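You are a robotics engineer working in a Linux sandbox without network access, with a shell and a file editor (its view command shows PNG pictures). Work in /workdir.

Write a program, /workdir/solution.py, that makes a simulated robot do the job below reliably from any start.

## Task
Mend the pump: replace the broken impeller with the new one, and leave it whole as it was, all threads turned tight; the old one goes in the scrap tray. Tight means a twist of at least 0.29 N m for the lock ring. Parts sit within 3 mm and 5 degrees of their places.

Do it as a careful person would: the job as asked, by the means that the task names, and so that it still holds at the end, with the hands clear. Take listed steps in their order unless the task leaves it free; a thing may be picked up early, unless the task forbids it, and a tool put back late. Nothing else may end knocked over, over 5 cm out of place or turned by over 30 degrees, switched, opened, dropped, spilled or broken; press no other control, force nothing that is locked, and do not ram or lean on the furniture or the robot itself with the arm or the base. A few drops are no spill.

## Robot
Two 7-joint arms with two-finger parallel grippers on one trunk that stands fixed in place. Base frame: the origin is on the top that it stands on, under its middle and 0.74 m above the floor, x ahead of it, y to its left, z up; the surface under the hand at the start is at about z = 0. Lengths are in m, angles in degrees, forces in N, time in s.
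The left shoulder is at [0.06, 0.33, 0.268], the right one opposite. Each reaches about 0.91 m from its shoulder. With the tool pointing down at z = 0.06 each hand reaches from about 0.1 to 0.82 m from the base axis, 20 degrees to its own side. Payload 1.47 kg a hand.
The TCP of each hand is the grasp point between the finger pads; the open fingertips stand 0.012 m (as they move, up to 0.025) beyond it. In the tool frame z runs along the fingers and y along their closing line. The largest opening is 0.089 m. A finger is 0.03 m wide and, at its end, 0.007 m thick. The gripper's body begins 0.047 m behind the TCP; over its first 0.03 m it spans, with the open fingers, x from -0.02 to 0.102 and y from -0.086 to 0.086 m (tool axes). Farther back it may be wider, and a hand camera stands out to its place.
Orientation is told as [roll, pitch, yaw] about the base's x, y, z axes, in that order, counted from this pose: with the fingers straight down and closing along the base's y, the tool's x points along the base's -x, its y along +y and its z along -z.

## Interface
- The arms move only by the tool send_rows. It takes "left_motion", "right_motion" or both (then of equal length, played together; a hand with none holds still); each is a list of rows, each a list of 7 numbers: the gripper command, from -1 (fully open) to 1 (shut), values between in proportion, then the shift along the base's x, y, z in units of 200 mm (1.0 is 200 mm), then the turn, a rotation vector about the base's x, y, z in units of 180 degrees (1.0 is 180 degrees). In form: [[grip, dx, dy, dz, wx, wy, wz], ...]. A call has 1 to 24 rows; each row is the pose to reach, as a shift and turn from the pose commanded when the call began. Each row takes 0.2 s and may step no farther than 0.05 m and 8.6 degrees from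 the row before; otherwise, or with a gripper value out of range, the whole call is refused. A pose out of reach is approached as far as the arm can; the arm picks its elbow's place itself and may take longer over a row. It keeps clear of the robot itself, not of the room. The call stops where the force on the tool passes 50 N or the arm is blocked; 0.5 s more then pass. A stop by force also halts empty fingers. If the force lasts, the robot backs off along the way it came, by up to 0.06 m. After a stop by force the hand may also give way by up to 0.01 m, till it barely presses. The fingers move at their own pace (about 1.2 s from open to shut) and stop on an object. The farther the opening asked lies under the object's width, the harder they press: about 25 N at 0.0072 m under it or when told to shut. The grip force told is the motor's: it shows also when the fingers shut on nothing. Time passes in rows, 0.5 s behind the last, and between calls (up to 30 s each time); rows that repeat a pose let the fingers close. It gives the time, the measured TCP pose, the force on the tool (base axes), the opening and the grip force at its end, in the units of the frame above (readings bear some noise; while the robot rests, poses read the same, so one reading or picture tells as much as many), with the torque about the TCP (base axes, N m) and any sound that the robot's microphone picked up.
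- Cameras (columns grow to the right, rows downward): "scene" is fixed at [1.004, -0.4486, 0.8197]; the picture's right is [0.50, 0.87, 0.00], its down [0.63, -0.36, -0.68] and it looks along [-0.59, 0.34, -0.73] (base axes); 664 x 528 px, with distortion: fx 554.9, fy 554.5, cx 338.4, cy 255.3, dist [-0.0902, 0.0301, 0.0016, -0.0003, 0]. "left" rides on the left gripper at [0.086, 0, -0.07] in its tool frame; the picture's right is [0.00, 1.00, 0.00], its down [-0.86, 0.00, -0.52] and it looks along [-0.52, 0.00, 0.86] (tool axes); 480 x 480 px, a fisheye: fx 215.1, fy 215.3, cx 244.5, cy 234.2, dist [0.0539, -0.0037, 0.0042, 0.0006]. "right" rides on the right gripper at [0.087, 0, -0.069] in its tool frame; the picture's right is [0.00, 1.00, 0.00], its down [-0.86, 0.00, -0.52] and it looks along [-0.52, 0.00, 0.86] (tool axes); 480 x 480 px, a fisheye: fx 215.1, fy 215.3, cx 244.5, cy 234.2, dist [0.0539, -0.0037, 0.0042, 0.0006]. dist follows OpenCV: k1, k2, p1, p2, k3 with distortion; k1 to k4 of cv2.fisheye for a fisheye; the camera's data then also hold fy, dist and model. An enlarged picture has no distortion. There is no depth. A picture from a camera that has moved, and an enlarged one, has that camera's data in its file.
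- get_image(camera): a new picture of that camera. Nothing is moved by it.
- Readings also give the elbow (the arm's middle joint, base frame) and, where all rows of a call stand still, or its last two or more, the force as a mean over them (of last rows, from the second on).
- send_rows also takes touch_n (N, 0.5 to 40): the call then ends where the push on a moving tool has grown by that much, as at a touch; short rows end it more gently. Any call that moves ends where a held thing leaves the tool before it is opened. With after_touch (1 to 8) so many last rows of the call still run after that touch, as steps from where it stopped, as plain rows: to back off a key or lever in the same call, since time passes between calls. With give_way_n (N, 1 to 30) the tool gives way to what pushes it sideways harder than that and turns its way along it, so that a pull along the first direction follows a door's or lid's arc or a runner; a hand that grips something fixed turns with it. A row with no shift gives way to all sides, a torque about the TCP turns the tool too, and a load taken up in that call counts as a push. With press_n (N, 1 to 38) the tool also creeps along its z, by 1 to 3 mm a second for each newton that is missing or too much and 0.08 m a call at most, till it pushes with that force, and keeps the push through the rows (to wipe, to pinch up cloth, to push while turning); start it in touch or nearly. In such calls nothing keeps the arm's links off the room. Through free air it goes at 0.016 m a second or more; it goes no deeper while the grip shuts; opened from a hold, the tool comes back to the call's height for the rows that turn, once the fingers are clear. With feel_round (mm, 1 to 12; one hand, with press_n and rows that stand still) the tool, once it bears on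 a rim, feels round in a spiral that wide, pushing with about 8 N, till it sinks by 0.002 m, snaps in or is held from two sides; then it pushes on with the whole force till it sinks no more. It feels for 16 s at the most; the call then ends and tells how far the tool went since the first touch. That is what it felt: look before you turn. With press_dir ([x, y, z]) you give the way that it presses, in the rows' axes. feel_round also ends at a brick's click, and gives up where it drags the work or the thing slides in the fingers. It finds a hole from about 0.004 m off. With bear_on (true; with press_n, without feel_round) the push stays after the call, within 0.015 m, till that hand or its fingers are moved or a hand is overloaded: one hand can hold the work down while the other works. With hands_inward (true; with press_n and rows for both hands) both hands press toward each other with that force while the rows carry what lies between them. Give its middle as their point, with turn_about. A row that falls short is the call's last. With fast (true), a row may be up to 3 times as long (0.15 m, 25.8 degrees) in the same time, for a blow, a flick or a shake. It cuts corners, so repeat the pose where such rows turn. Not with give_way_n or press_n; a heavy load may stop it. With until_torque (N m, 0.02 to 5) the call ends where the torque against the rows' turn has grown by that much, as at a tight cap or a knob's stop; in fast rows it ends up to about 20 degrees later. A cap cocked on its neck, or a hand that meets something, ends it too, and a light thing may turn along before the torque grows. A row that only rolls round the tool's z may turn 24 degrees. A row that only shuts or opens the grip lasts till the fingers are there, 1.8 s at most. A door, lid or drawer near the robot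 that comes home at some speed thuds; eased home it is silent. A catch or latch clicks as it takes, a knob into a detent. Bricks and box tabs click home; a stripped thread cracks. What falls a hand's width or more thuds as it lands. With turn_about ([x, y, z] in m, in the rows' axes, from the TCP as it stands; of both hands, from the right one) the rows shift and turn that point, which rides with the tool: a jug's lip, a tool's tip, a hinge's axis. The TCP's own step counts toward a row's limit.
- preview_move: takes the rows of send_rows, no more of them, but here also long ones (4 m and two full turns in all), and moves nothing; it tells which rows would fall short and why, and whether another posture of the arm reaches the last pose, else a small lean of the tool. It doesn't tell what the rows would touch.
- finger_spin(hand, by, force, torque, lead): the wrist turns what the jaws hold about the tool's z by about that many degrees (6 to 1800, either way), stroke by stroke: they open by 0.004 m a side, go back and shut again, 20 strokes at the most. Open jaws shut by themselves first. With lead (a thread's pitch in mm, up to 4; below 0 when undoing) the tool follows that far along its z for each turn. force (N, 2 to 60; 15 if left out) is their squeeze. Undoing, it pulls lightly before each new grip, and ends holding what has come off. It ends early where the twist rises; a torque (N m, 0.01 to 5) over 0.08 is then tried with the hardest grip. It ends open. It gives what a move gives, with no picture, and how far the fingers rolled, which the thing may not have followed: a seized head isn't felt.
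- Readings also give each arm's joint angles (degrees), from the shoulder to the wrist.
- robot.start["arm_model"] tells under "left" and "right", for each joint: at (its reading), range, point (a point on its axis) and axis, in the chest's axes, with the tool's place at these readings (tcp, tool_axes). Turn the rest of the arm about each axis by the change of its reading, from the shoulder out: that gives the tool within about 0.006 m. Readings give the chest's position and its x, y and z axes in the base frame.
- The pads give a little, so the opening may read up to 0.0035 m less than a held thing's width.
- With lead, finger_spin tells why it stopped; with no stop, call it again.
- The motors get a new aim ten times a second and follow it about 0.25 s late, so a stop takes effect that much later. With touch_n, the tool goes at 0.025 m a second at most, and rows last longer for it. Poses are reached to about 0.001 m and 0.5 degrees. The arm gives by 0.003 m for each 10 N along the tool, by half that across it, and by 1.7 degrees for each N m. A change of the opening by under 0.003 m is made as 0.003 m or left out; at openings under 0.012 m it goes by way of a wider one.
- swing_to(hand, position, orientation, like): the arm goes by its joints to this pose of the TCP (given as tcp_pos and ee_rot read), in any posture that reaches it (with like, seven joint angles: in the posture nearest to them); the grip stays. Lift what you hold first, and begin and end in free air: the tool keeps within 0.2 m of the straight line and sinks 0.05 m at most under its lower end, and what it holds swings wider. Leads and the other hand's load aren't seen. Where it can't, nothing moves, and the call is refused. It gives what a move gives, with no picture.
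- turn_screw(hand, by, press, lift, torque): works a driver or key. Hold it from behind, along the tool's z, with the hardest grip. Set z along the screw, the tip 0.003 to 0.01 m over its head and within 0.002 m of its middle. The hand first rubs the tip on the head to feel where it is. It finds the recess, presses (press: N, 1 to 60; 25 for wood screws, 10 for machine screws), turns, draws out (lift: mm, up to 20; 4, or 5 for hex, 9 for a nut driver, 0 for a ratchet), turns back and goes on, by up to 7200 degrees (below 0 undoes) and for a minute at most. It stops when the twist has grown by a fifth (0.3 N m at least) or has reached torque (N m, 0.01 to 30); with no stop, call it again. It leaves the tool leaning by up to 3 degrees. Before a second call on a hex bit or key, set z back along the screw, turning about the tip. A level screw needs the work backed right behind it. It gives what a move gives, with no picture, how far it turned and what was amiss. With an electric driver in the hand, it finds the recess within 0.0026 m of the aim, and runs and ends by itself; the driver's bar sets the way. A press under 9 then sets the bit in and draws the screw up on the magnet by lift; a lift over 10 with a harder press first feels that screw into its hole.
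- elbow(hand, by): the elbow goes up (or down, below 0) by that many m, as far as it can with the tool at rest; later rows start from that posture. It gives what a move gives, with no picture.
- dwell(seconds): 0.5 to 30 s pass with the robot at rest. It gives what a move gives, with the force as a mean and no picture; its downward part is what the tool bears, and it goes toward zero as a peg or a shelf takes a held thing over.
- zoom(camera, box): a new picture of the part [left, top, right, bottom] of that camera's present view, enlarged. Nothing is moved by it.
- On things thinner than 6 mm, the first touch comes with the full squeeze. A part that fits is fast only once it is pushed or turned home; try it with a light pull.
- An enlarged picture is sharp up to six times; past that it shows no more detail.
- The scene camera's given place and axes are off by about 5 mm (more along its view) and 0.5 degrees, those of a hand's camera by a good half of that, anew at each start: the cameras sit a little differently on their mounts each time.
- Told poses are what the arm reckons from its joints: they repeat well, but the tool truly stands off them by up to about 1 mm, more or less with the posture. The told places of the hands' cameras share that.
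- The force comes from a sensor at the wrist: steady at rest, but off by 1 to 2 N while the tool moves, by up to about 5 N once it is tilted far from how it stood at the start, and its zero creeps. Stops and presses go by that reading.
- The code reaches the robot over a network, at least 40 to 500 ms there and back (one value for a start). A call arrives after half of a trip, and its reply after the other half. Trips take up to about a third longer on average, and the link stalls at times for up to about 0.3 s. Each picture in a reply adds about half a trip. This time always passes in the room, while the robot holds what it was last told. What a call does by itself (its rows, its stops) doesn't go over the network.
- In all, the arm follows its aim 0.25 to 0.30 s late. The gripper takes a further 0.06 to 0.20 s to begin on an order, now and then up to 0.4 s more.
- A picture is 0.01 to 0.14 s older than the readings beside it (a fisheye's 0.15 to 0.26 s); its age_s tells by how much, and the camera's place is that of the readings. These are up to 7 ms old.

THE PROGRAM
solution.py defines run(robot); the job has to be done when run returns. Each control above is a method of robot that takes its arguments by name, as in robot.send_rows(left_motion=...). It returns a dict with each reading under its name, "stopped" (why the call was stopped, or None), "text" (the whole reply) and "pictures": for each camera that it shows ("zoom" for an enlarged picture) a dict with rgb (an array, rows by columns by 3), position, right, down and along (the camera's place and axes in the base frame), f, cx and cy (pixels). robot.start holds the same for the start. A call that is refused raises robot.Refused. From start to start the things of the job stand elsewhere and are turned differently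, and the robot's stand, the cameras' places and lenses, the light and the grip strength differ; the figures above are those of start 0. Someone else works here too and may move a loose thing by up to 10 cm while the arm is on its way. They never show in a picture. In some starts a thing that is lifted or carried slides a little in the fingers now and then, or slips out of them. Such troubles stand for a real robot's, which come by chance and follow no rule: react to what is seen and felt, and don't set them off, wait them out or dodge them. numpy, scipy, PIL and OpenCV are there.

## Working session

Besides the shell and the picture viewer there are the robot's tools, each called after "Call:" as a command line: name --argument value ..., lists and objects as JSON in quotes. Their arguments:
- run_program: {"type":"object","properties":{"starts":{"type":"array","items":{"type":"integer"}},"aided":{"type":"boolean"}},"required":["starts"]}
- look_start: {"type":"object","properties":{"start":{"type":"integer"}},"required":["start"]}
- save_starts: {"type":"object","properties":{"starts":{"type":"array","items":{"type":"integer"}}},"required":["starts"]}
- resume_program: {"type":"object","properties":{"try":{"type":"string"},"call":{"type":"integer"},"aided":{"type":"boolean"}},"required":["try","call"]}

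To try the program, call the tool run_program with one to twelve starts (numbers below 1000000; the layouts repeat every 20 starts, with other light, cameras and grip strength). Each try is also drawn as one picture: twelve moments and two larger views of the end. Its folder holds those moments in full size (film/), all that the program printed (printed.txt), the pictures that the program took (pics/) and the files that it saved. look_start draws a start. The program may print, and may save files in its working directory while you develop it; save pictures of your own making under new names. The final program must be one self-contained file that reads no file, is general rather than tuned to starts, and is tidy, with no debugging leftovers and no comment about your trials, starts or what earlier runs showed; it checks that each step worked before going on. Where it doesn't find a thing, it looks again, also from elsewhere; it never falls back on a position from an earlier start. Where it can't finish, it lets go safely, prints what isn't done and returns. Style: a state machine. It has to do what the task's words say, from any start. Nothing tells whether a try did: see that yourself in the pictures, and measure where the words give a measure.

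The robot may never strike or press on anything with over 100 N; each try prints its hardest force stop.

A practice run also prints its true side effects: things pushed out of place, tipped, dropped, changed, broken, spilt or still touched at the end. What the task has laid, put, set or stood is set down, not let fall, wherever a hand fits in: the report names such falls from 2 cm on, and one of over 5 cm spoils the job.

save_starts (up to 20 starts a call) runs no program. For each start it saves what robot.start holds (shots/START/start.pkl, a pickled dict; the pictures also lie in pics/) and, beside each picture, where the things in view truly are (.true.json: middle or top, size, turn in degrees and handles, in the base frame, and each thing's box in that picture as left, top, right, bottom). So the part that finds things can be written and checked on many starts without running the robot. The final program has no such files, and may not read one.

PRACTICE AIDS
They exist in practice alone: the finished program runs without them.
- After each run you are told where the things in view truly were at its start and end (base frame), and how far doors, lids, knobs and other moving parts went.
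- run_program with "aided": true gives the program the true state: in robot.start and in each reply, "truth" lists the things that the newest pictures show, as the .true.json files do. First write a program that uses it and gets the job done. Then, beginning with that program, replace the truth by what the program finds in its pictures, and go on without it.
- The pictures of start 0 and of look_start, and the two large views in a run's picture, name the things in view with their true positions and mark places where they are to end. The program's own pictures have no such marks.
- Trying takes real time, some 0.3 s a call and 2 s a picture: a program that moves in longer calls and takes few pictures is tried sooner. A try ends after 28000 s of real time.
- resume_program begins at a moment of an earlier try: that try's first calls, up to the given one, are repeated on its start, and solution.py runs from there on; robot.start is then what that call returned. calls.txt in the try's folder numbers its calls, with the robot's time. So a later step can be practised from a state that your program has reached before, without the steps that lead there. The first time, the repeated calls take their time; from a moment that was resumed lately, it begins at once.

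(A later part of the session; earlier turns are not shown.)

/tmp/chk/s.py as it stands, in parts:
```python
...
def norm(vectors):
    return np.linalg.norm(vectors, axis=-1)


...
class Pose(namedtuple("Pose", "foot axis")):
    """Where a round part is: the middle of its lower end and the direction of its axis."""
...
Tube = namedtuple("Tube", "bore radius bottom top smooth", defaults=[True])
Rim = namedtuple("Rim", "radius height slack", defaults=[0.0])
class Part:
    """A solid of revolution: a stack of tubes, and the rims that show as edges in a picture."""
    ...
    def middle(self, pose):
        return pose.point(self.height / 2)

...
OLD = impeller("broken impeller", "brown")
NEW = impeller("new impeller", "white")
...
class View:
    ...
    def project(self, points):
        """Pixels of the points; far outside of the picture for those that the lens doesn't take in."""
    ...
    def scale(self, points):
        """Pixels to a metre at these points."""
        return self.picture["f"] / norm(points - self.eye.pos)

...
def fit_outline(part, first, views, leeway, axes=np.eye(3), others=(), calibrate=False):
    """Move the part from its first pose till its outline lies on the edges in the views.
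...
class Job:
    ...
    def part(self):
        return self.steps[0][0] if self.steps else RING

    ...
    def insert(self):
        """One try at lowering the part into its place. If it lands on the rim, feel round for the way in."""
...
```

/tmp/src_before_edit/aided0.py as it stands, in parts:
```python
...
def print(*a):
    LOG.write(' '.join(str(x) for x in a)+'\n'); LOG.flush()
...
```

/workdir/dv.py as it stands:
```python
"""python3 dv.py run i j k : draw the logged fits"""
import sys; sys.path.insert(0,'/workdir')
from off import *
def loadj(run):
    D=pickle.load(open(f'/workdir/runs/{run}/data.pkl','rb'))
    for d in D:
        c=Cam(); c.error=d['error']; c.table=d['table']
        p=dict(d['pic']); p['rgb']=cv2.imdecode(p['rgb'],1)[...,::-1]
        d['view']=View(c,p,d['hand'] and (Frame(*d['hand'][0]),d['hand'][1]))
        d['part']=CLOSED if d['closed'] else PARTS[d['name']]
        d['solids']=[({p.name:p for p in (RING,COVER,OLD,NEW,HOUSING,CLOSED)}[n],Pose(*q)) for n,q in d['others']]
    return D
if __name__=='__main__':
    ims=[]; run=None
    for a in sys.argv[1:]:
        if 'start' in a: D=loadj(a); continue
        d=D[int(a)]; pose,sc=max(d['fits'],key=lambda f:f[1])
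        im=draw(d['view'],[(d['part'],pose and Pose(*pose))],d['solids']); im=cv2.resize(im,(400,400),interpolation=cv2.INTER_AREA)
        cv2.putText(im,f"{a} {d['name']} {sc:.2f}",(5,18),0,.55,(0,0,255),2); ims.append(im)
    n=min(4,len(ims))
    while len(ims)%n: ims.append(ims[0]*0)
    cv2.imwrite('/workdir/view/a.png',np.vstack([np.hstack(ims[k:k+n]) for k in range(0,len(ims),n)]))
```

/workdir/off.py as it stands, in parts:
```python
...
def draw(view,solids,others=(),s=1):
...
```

```bash
cd /workdir && sed -n '/DROP broken/,/ 603.* GRASP/p' runs/026_start5/log.txt | grep -E "fit#|GRASP" | awk '{k=$1; if(k==p){l=$0}else{if(l)print l; l=$0}; p=k} END{print l}' | cut -c1-125 | grep -v "sc 0.[0-2]"; python3 dv.py 026_start5 30 39 40 41 54 026_start18 27 026_start1 41 026_start0 31
```

```text
    fit#23 broken impeller left n146 sc 0.34 mid [255.8 293.3  16.1] tilt 73.2 ERR [-17.2  94.3   0.1] ttilt 77 (1.1s)
    fit#25 broken impeller left n146 sc 0.45 mid [274.6 194.6  18.6] tilt 55.8 ERR [ 1.6 -4.4  2.6] ttilt 77 (1.4s)
    fit#28 broken impeller left n146 sc 0.35 mid [273.4 199.9  31.1] tilt 15.9 ERR [ 0.4  0.9 15.1] ttilt 77 (1.3s)
    fit#30 broken impeller left n146 sc 0.65 mid [377.  -58.1  33.9] tilt 76.7 ERR [ 104.  -257.1   17.9] ttilt 77 (1.5s)
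 404.1 GRASP [4] left tcp [276.2 277.  330.4] tw 110 gap 0.0307
    fit#39 broken impeller left n294 sc 0.57 mid [274.3 199.6  14.1] tilt 76.1 ERR [ 1.3  0.6 -1.9] ttilt 77 (2.7s)
 456.3 GRASP [4] left tcp [376.7 -57.9 330. ] tw 110 gap 0.0307
    fit#42 broken impeller left n1 sc 0.52 mid [273.4 199.6  16.7] tilt 77.3 ERR [0.4 0.6 0.7] ttilt 77 (0.2s)
    fit#43 broken impeller left n146 sc 0.30 mid [262.7 194.9  55.6] tilt 13.1 ERR [-10.3  -4.1  39.6] ttilt 77 (1.4s)
    fit#44 broken impeller left n146 sc 0.51 mid [273.5 194.8  17.1] tilt 56.8 ERR [ 0.5 -4.2  1.1] ttilt 77 (1.4s)
    fit#45 broken impeller left n146 sc 0.49 mid [273.6 194.6  17.2] tilt 56.4 ERR [ 0.6 -4.4  1.2] ttilt 77 (2.4s)
    fit#49 broken impeller left n146 sc 0.40 mid [271.8 202.7  23.6] tilt 78.4 ERR [-1.2  3.7  7.6] ttilt 77 (1.3s)
    fit#50 broken impeller left n146 sc 0.36 mid [271.4 200.   14.9] tilt 77.6 ERR [-1.6  1.  -1.1] ttilt 77 (1.4s)
    fit#51 broken impeller left n146 sc 0.34 mid [272.1 202.6  24.3] tilt 77.5 ERR [-0.9  3.6  8.3] ttilt 77 (1.4s)
    fit#52 broken impeller left n146 sc 0.40 mid [375.6 -45.7  53.1] tilt 36.0 ERR [ 102.6 -244.7   37.1] ttilt 77 (1.3s)
    fit#53 broken impeller left n146 sc 0.42 mid [375.7 -46.4  52.2] tilt 35.8 ERR [ 102.7 -245.4   36.2] ttilt 77 (1.2s)
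    fit#54 broken impeller left n294 sc 0.49 mid [274.2 189.9  26.1] tilt 59.7 ERR [ 1.2 -9.1 10.1] ttilt 77 (2.8s)
    fit#55 broken impeller left n294 sc 0.50 mid [274.3 189.4  26.9] tilt 59.0 ERR [ 1.3 -9.6 10.9] ttilt 77 (2.6s)
 533.0 GRASP [4] left tcp [276.2 101.5 329.4] tw 0 gap 0.0307
    fit#59 broken impeller left n1 sc 0.80 mid [273.  200.3  15.1] tilt 77.6 ERR [-0.   1.3 -0.9] ttilt 77 (0.1s)
    fit#60 broken impeller left n1 sc 0.69 mid [273.2 200.3  14.9] tilt 77.5 ERR [ 0.2  1.3 -1.1] ttilt 77 (0.1s)
    fit#61 broken impeller left n1 sc 0.88 mid [273.1 200.8 168.2] tilt 78.4 ERR [ 0.1  1.8 -0.8] ttilt 78 (0.1s)
    fit#62 broken impeller left n25 sc 0.77 mid [277.8 361.5  61.9] tilt 77.4 ERR [ 0.8  2.5 -1.1] ttilt 77 (0.3s)
    fit#63 broken impeller left n1 sc 0.80 mid [277.2 359.9  17.3] tilt 78.6 ERR [ 0.2  0.9 -2.7] ttilt 78 (0.1s)
    fit#64 new impeller left n1 sc 0.86 mid [218.4 -71.4  34.4] tilt 0.2 ERR [ 0.4  0.6 -0.6] ttilt 0 (0.1s)
 603.3 GRASP [3] left tcp [219.3 -71.4 330.1] tw -0 gap 0.0311
```

View /workdir/view/a.png

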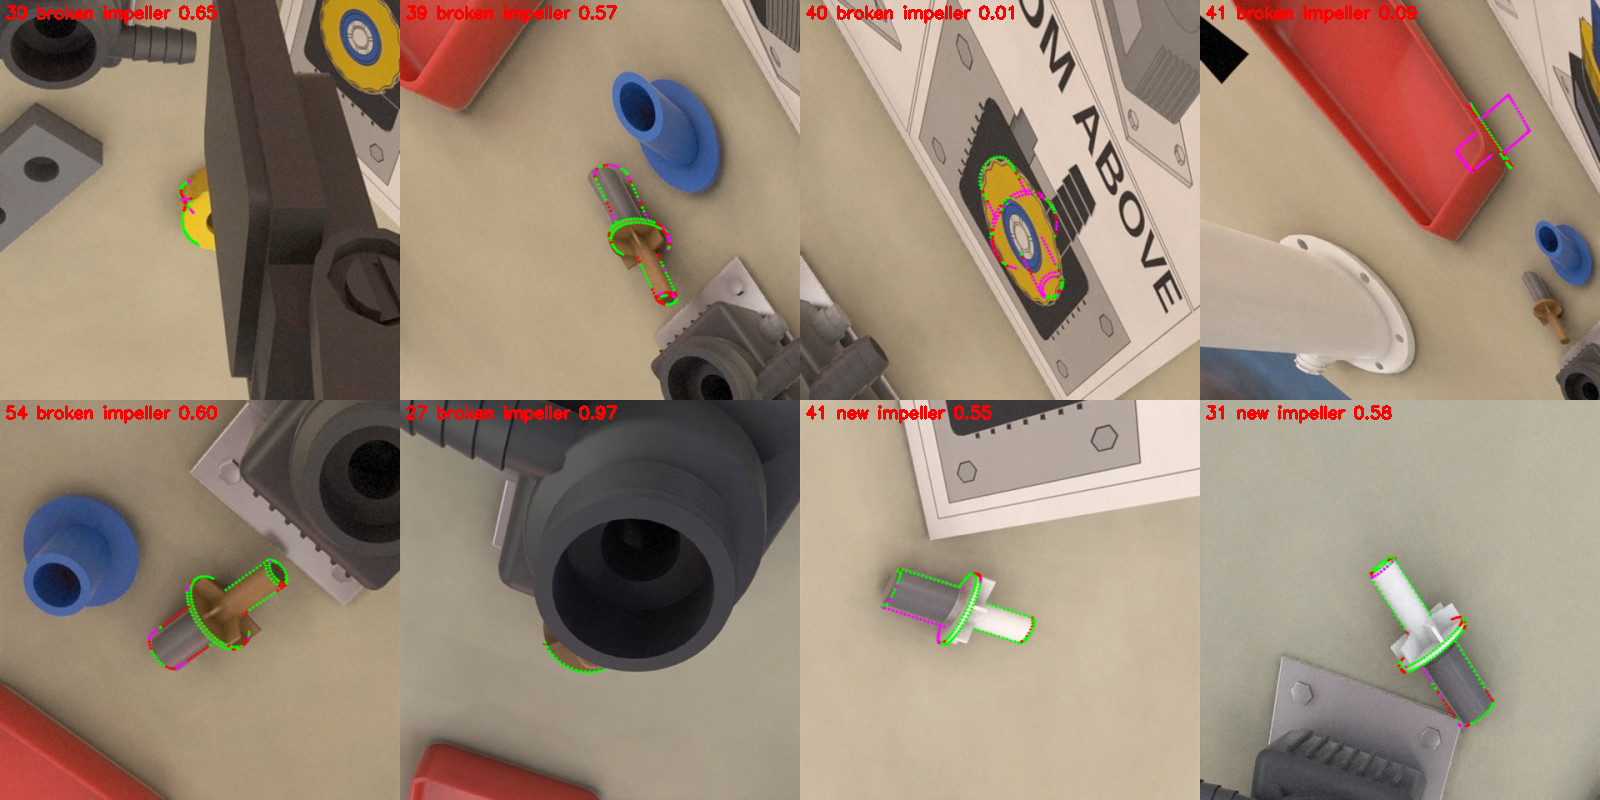

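```bash
cd /workdir && cat > /tmp/t6.py <<'EOF'
import sys; sys.path.insert(0,'/workdir')
from dv import *
ims=[]
for a in sys.argv[1:]:
    if 'start' in a: D=loadj(a); continue
    d=D[int(a)]; v=d['view']; pose,sc=max(d['fits'],key=lambda f:f[1]); pose=Pose(*pose); part=d['part']
    raw=(255*(v.picture['rgb'][...,::-1]/255.)**.7).astype(np.uint8)
    im=draw(v,[(part,pose)],d['solids'])
    c=v.project(part.middle(pose)); h=min(len(raw)//2,int(.042*v.scale(part.middle(pose)))); x,y=np.clip(c.astype(int),h,len(raw)-h)
    ims.append(np.vstack([cv2.resize(a[y-h:y+h,x-h:x+h],(400,400),interpolation=cv2.INTER_CUBIC) for a in (raw,im)]))
cv2.imwrite('view/a.png',np.hstack(ims))
EOF
python3 /tmp/t6.py 026_start5 60 76 81 026_start1 42; python3 - <<'EOF'
import sys; sys.path.insert(0,'/workdir')
from dv import *
print(loadj('026_start5')[60]['truth'])
EOF
```

```text
{'name': 'broken impeller', 'centre': [0.273, 0.199, 0.016], 'size': [0.033, 0.033, 0.069], 'yaw': -162.0, 'tilt': 77, 'foot_top_z': [-0.013, 0.045]}
```

View /workdir/view/a.png

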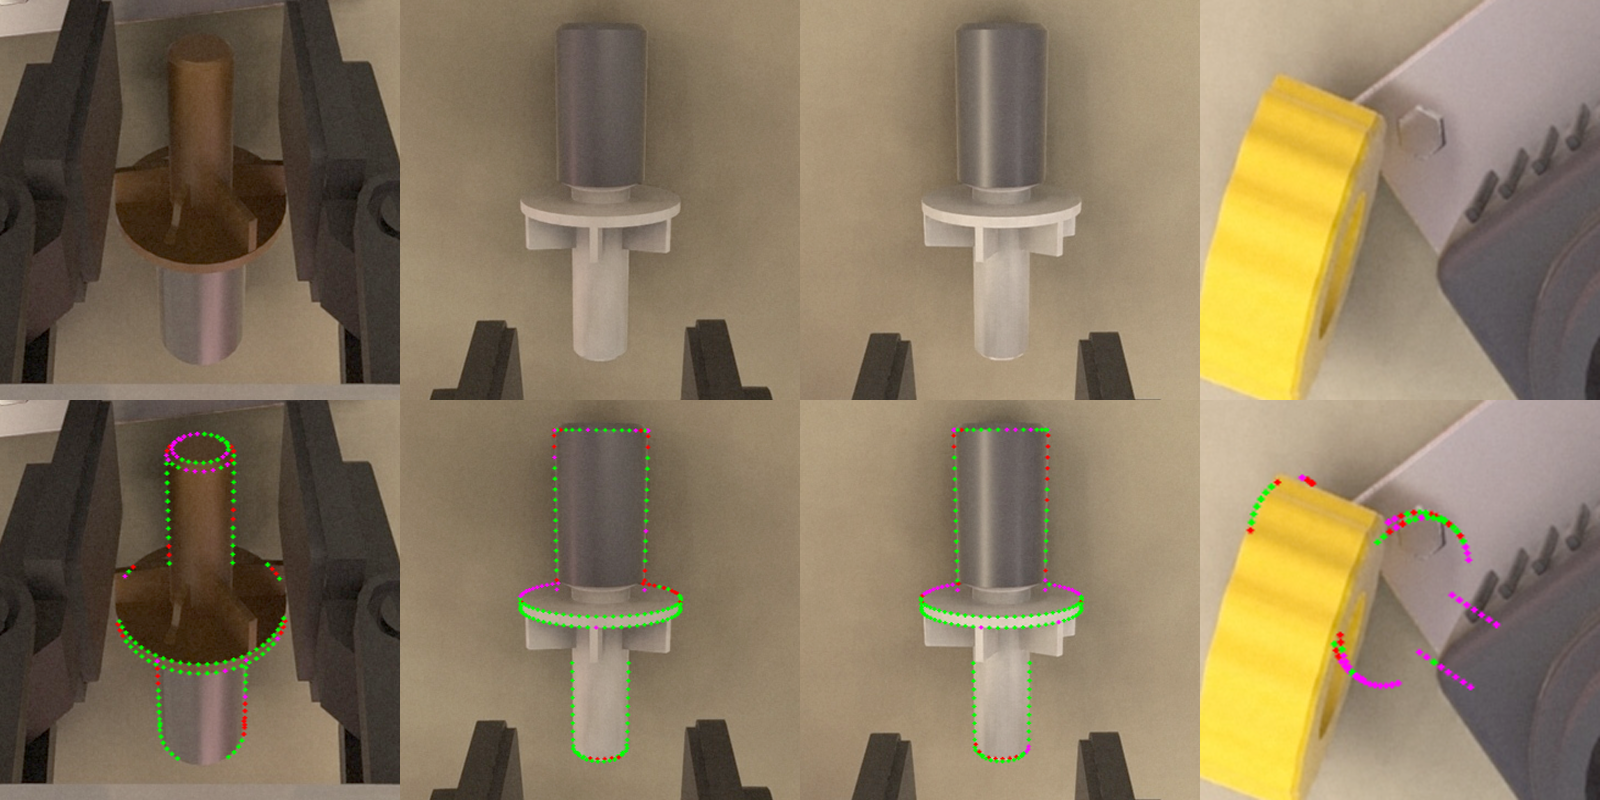

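```bash
cd /workdir && cat > /tmp/t7.py <<'EOF'
import sys; sys.path.insert(0,'/workdir')
from dv import *
import glob,os
items=[]
for run in ['026_start0','026_start1','026_start3','026_start5','026_start14','026_start18','024_start12','024_start13','022_start9']:
    for i,d in enumerate(loadj(run)):
        if d['part'] in (OLD,NEW) and d['truth']:
            pose,sc=max(d['fits'],key=lambda f:f[1])
            if pose is None: continue
            pose=Pose(*pose)
            if sc>.33 and norm(OLD.middle(pose)-d['truth']['centre'])<.0045 and abs(pose.tilt-d['truth']['tilt'])<4: items.append((run,i,d,pose,sc))
ly=[x for x in items if x[3].tilt>60]; up=[x for x in items if x[3].tilt<60][::4]
print(len(ly),len(up),np.mean([x[4] for x in ly]),np.mean([x[4] for x in up]))
BASE=dict(rr=.00905,rt=.0302,rd=.0166,d0=.0336,d1=.0357,rv=.013,rs=.00605,top=0,bot=0,neck=1)
def mk(rr,rt,rd,d0,d1,rv,rs,top,bot,neck):
    tubes=[Tube(0,.008,0,.001,False),Tube(0,rr,.001,rt),Tube(0,.006,rt,d0,False),Tube(0,rd,d0,d1),Tube(0,rv,d1,.043,False),Tube(0,rs,.043,.0679),Tube(0,.005,.0679,.069,False)]
    rims=[Rim(rd,d0),Rim(rd,d1)]+[[Rim(rs,.0679),Rim(.00505,.069)],[Rim(.0055,.0685,.0004)],[Rim(.00505,.069)],[Rim(rs,.0679)]][top]+[[Rim(rr,.001)],[Rim(.0085,.0005,.0004)],[Rim(rr,.001),Rim(.008,0)]][bot]+[Rim(rr,rt)]*neck
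    return Part('i','white',tubes,rims)
def ev(**k):
    p=mk(**{**BASE,**k}); out=[]
    for S in (ly,up):
        F=[fit_outline(p,pose,[d['view']],[.01,.01,.005,4,4,4],others=d['solids']) for _,_,d,pose,_ in S]
        s=[f.score for f in F]; out+=[np.mean(s),np.percentile(s,10),np.mean([abs(f.pose.tilt-x[2]['truth']['tilt']) for f,x in zip(F,S)])]
    print(k,np.round(out,3).tolist(),flush=True)
exec(sys.argv[1])
EOF
time python3 /tmp/t7.py "
ev()
for k,vs in dict(rr=(.0088,),rt=(.0296,.0308),rd=(.0164,),d0=(.0339,),d1=(.036,),rv=(.015,),rs=(.0059,),top=(1,2,3),bot=(1,2),neck=(0,)).items():
    for v in vs: ev(**{k:v})
"
```

```text
39 28 0.7391503598445501 0.7915750507797513
{} [0.729, 0.607, 0.493, 0.784, 0.669, 0.35]
{'rr': 0.0088} [0.762, 0.692, 0.634, 0.783, 0.666, 0.419]
{'rt': 0.0296} [0.762, 0.664, 0.436, 0.784, 0.669, 0.35]
{'rt': 0.0308} [0.731, 0.6, 0.469, 0.784, 0.669, 0.35]
{'rd': 0.0164} [0.733, 0.597, 0.488, 0.781, 0.664, 0.341]
{'d0': 0.0339} [0.729, 0.592, 0.373, 0.781, 0.668, 0.34]
{'d1': 0.036} [0.722, 0.589, 0.368, 0.775, 0.659, 0.35]
{'rv': 0.015} [0.733, 0.599, 0.482, 0.788, 0.675, 0.405]
{'rs': 0.0059} [0.732, 0.614, 0.442, 0.774, 0.657, 0.311]
{'top': 1} [0.747, 0.614, 0.44, 0.825, 0.686, 0.547]
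{'top': 2} [0.735, 0.605, 0.514, 0.779, 0.666, 0.509]
{'top': 3} [0.745, 0.605, 0.448, 0.816, 0.672, 0.377]
{'bot': 1} [0.748, 0.662, 0.417, 0.783, 0.659, 0.402]
{'bot': 2} [0.719, 0.6, 0.514, 0.774, 0.656, 0.383]
{'neck': 0} [0.758, 0.645, 0.455, 0.784, 0.669, 0.35]
real	0m44.162s
user	0m43.026s
sys	0m0.349s
```

```bash
cd /workdir && wc -l src/*.py && cat src/a_base.py && cat build.sh
```

```text
  174 src/a_base.py
   95 src/aided0.py
  435 src/b_vision.py
  134 src/c_arm.py
   21 src/cam0.py
  690 src/d_job.py
   92 src/dev.py
   16 src/e2.py
   66 src/e3.py
    4 src/e_run.py
   19 src/hook_drop.py
   98 src/motion0.py
 1844 total
"""Mend the pump: take it apart, scrap the broken impeller, fit the new one and close it tight."""
import math
from collections import Counter, namedtuple
from functools import cached_property

import cv2
import numpy as np
from scipy import ndimage
from scipy.spatial.transform import Rotation

# Lengths are in m, angles in degrees, forces in N and torques in N m.

# ---------------------------------------------------------------------------- geometry

UP = np.array([0.0, 0.0, 1.0])
TOOL_DOWN = np.diag([-1.0, 1.0, -1.0])


def norm(vectors):
    return np.linalg.norm(vectors, axis=-1)


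def unit(vectors):
    return vectors / np.maximum(norm(vectors), 1e-12)[..., None]


def at(point, z):
    return np.array([point[0], point[1], z], float)


def apart(a, b):
    """Distance as seen from above."""
    return norm((np.asarray(a) - b)[..., :2])


def wrap(angle):
    return (angle + 180.0) % 360.0 - 180.0


def heading(vector):
    return math.degrees(math.atan2(vector[1], vector[0]))


def angle_between(a, b):
    return math.degrees(math.atan2(norm(np.cross(a, b)), a @ b))


def turn(vector):
    return Rotation.from_rotvec(vector, degrees=True).as_matrix()


def turn_of(matrix):
    return Rotation.from_matrix(matrix).as_rotvec(degrees=True)


def swing(a, b):
    """The shortest turn that takes direction a to direction b."""
    return turn(unit(np.cross(a, b) + [1e-9, 0.0, 0.0]) * angle_between(a, b))


def ramp(value, zero, one):
    return np.clip((value - zero) / (one - zero), 0.0, 1.0)


class Frame(namedtuple("Frame", "pos rot")):
    """A place and three axes (the columns of rot)."""

    def local(self, points):
        return (points - self.pos) @ self.rot

    def world(self, points):
        return self.pos + points @ self.rot.T

    def moved(self, shift):
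        return Frame(self.pos + shift, self.rot)

    def at_height(self, z):
        return Frame(at(self.pos, z), self.rot)

    def is_like(self, other, distance, angle):
        return norm(self.pos - other.pos) < distance and norm(turn_of(self.rot @ other.rot.T)) < angle


class Pose(namedtuple("Pose", "foot axis")):
    """Where a round part is: the middle of its lower end and the direction of its axis."""

    def point(self, height):
        return self.foot + self.axis * height

    def moved(self, shift):
        return Pose(self.foot + shift, self.axis)

    def within(self, frame):
        return Pose(frame.local(self.foot), self.axis @ frame.rot)

    def out_of(self, frame):
        return Pose(frame.world(self.foot), frame.rot @ self.axis)

    @property
    def tilt(self):
        return angle_between(self.axis, UP)

    @property
    def frame(self):
        return Frame(self.foot, swing(UP, self.axis))


# ---------------------------------------------------------------------------- the parts

Tube = namedtuple("Tube", "bore radius bottom top smooth", defaults=[True])
Rim = namedtuple("Rim", "radius height slack", defaults=[0.0])


class Part:
    """A solid of revolution: a stack of tubes, and the rims that show as edges in a picture."""

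    def __init__(self, name, colour, tubes, rims, coloured=slice(None), seat=0.0, hold=0.0, width=0.0,
                 rests=(0.0,), rock=0.0):
        self.name, self.colour, self.tubes, self.rims = name, colour, tubes, rims
        self.height = max(tube.top for tube in tubes)
        self.radius = max(tube.radius for tube in tubes)
        self.coloured = tubes[coloured]
        self.seat = seat      # height of its foot in the pump
        self.hold = hold      # height of the TCP over its foot in a good grip
        self.width = width    # opening of the fingers in that grip
        self.rests = rests    # tilts at which it stays put on a table
        self.rock = rock      # how far off such a tilt it still rocks into it

    def middle(self, pose):
        return pose.point(self.height / 2)

    def lowest(self, pose):
        level = math.hypot(*pose.axis[:2])
        return min(pose.point(h)[2] - tube.radius * level for tube in self.tubes for h in (tube.bottom, tube.top))

    def highest(self, pose):
        return -self.lowest(Pose(-pose.foot, -pose.axis))

    def contains(self, pose, points):
        height = (points - pose.foot) @ pose.axis
        radius = norm(points - pose.foot - height[..., None] * pose.axis)
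        skin = 0.0003
        return np.any([(radius >= t.bore + skin * (t.bore > 0)) & (radius < t.radius - skin)
                       & (height > t.bottom) & (height < t.top) for t in self.tubes], axis=0)

    def centred(self, point, axis):
        return Pose(point - axis * self.height / 2, axis)


def impeller(name, colour):
    """A dark rotor, a disc with vanes and a stem with a chamfered end."""
    tubes = [Tube(0.0, 0.008, 0.0, 0.001, False), Tube(0.0, 0.00905, 0.001, 0.0336),
             Tube(0.0, 0.0166, 0.0336, 0.0357), Tube(0.0, 0.013, 0.0357, 0.043, False),
             Tube(0.0, 0.00605, 0.043, 0.0679), Tube(0.0, 0.005, 0.0679, 0.069, False)]
    rims = [Rim(0.00905, 0.001), Rim(0.0166, 0.0336), Rim(0.0166, 0.0357), Rim(0.00605, 0.0679), Rim(0.00505, 0.069)]
    return Part(name, colour, tubes, rims, coloured=slice(2, None), seat=0.040, hold=0.076, width=0.012,
                rests=(0.0, 77.0), rock=7.0)


RING = Part("lock ring", "yellow",
            [Tube(0.0239, 0.0286, 0.0, 0.016), Tube(0.0145, 0.0286, 0.016, 0.019), Tube(0.0145, 0.0275, 0.019, 0.020, False)],
            [Rim(0.0145, 0.020), Rim(0.0145, 0.016), Rim(0.0239, 0.0),
             Rim(0.0286, 0.019, 0.0005), Rim(0.0286, 0.0005, 0.0005)],
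            seat=0.079, hold=0.024, width=0.057, rests=(0.0, 90.0, 180.0), rock=14.0)
COVER = Part("cover", "blue",
             [Tube(0.0089, 0.018, 0.0, 0.0059), Tube(0.0089, 0.0231, 0.0059, 0.01), Tube(0.0089, 0.0124, 0.01, 0.046)],
             [Rim(0.0089, 0.046), Rim(0.0124, 0.046), Rim(0.0231, 0.01), Rim(0.0231, 0.0059),
              Rim(0.018, 0.0), Rim(0.0089, 0.0)],
             seat=0.085, hold=0.046, width=0.024, rests=(0.0, 106.4), rock=28.0)
OLD = impeller("broken impeller", "brown")
NEW = impeller("new impeller", "white")
HOUSING = Part("pump housing", None, [Tube(0.010, 0.040, 0.0, 0.074), Tube(0.0184, 0.0225, 0.074, 0.091)], [])
CLOSED = Part("closed pump", "yellow", RING.tubes + [Tube(0.0089, 0.0125, 0.016, 0.052)],
              RING.rims + [Rim(0.0089, 0.052), Rim(0.0125, 0.052)], coloured=slice(0, 3), seat=RING.seat)
#!/bin/bash
# ./build.sh            final program;  ./build.sh dev [hookfile]  with harness
cd /workdir
if [ "$1" = dev ]; then cat src/a_base.py src/b_vision.py src/c_arm.py src/d_job.py src/dev.py $2 > solution.py; else cat src/a_base.py src/b_vision.py src/c_arm.py src/d_job.py src/e_run.py > solution.py; fi
mkdir -p /tmp/chk && cp solution.py /tmp/chk/s.py && cd /tmp/chk && python3 -c "import s" && wc -l s.py
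```

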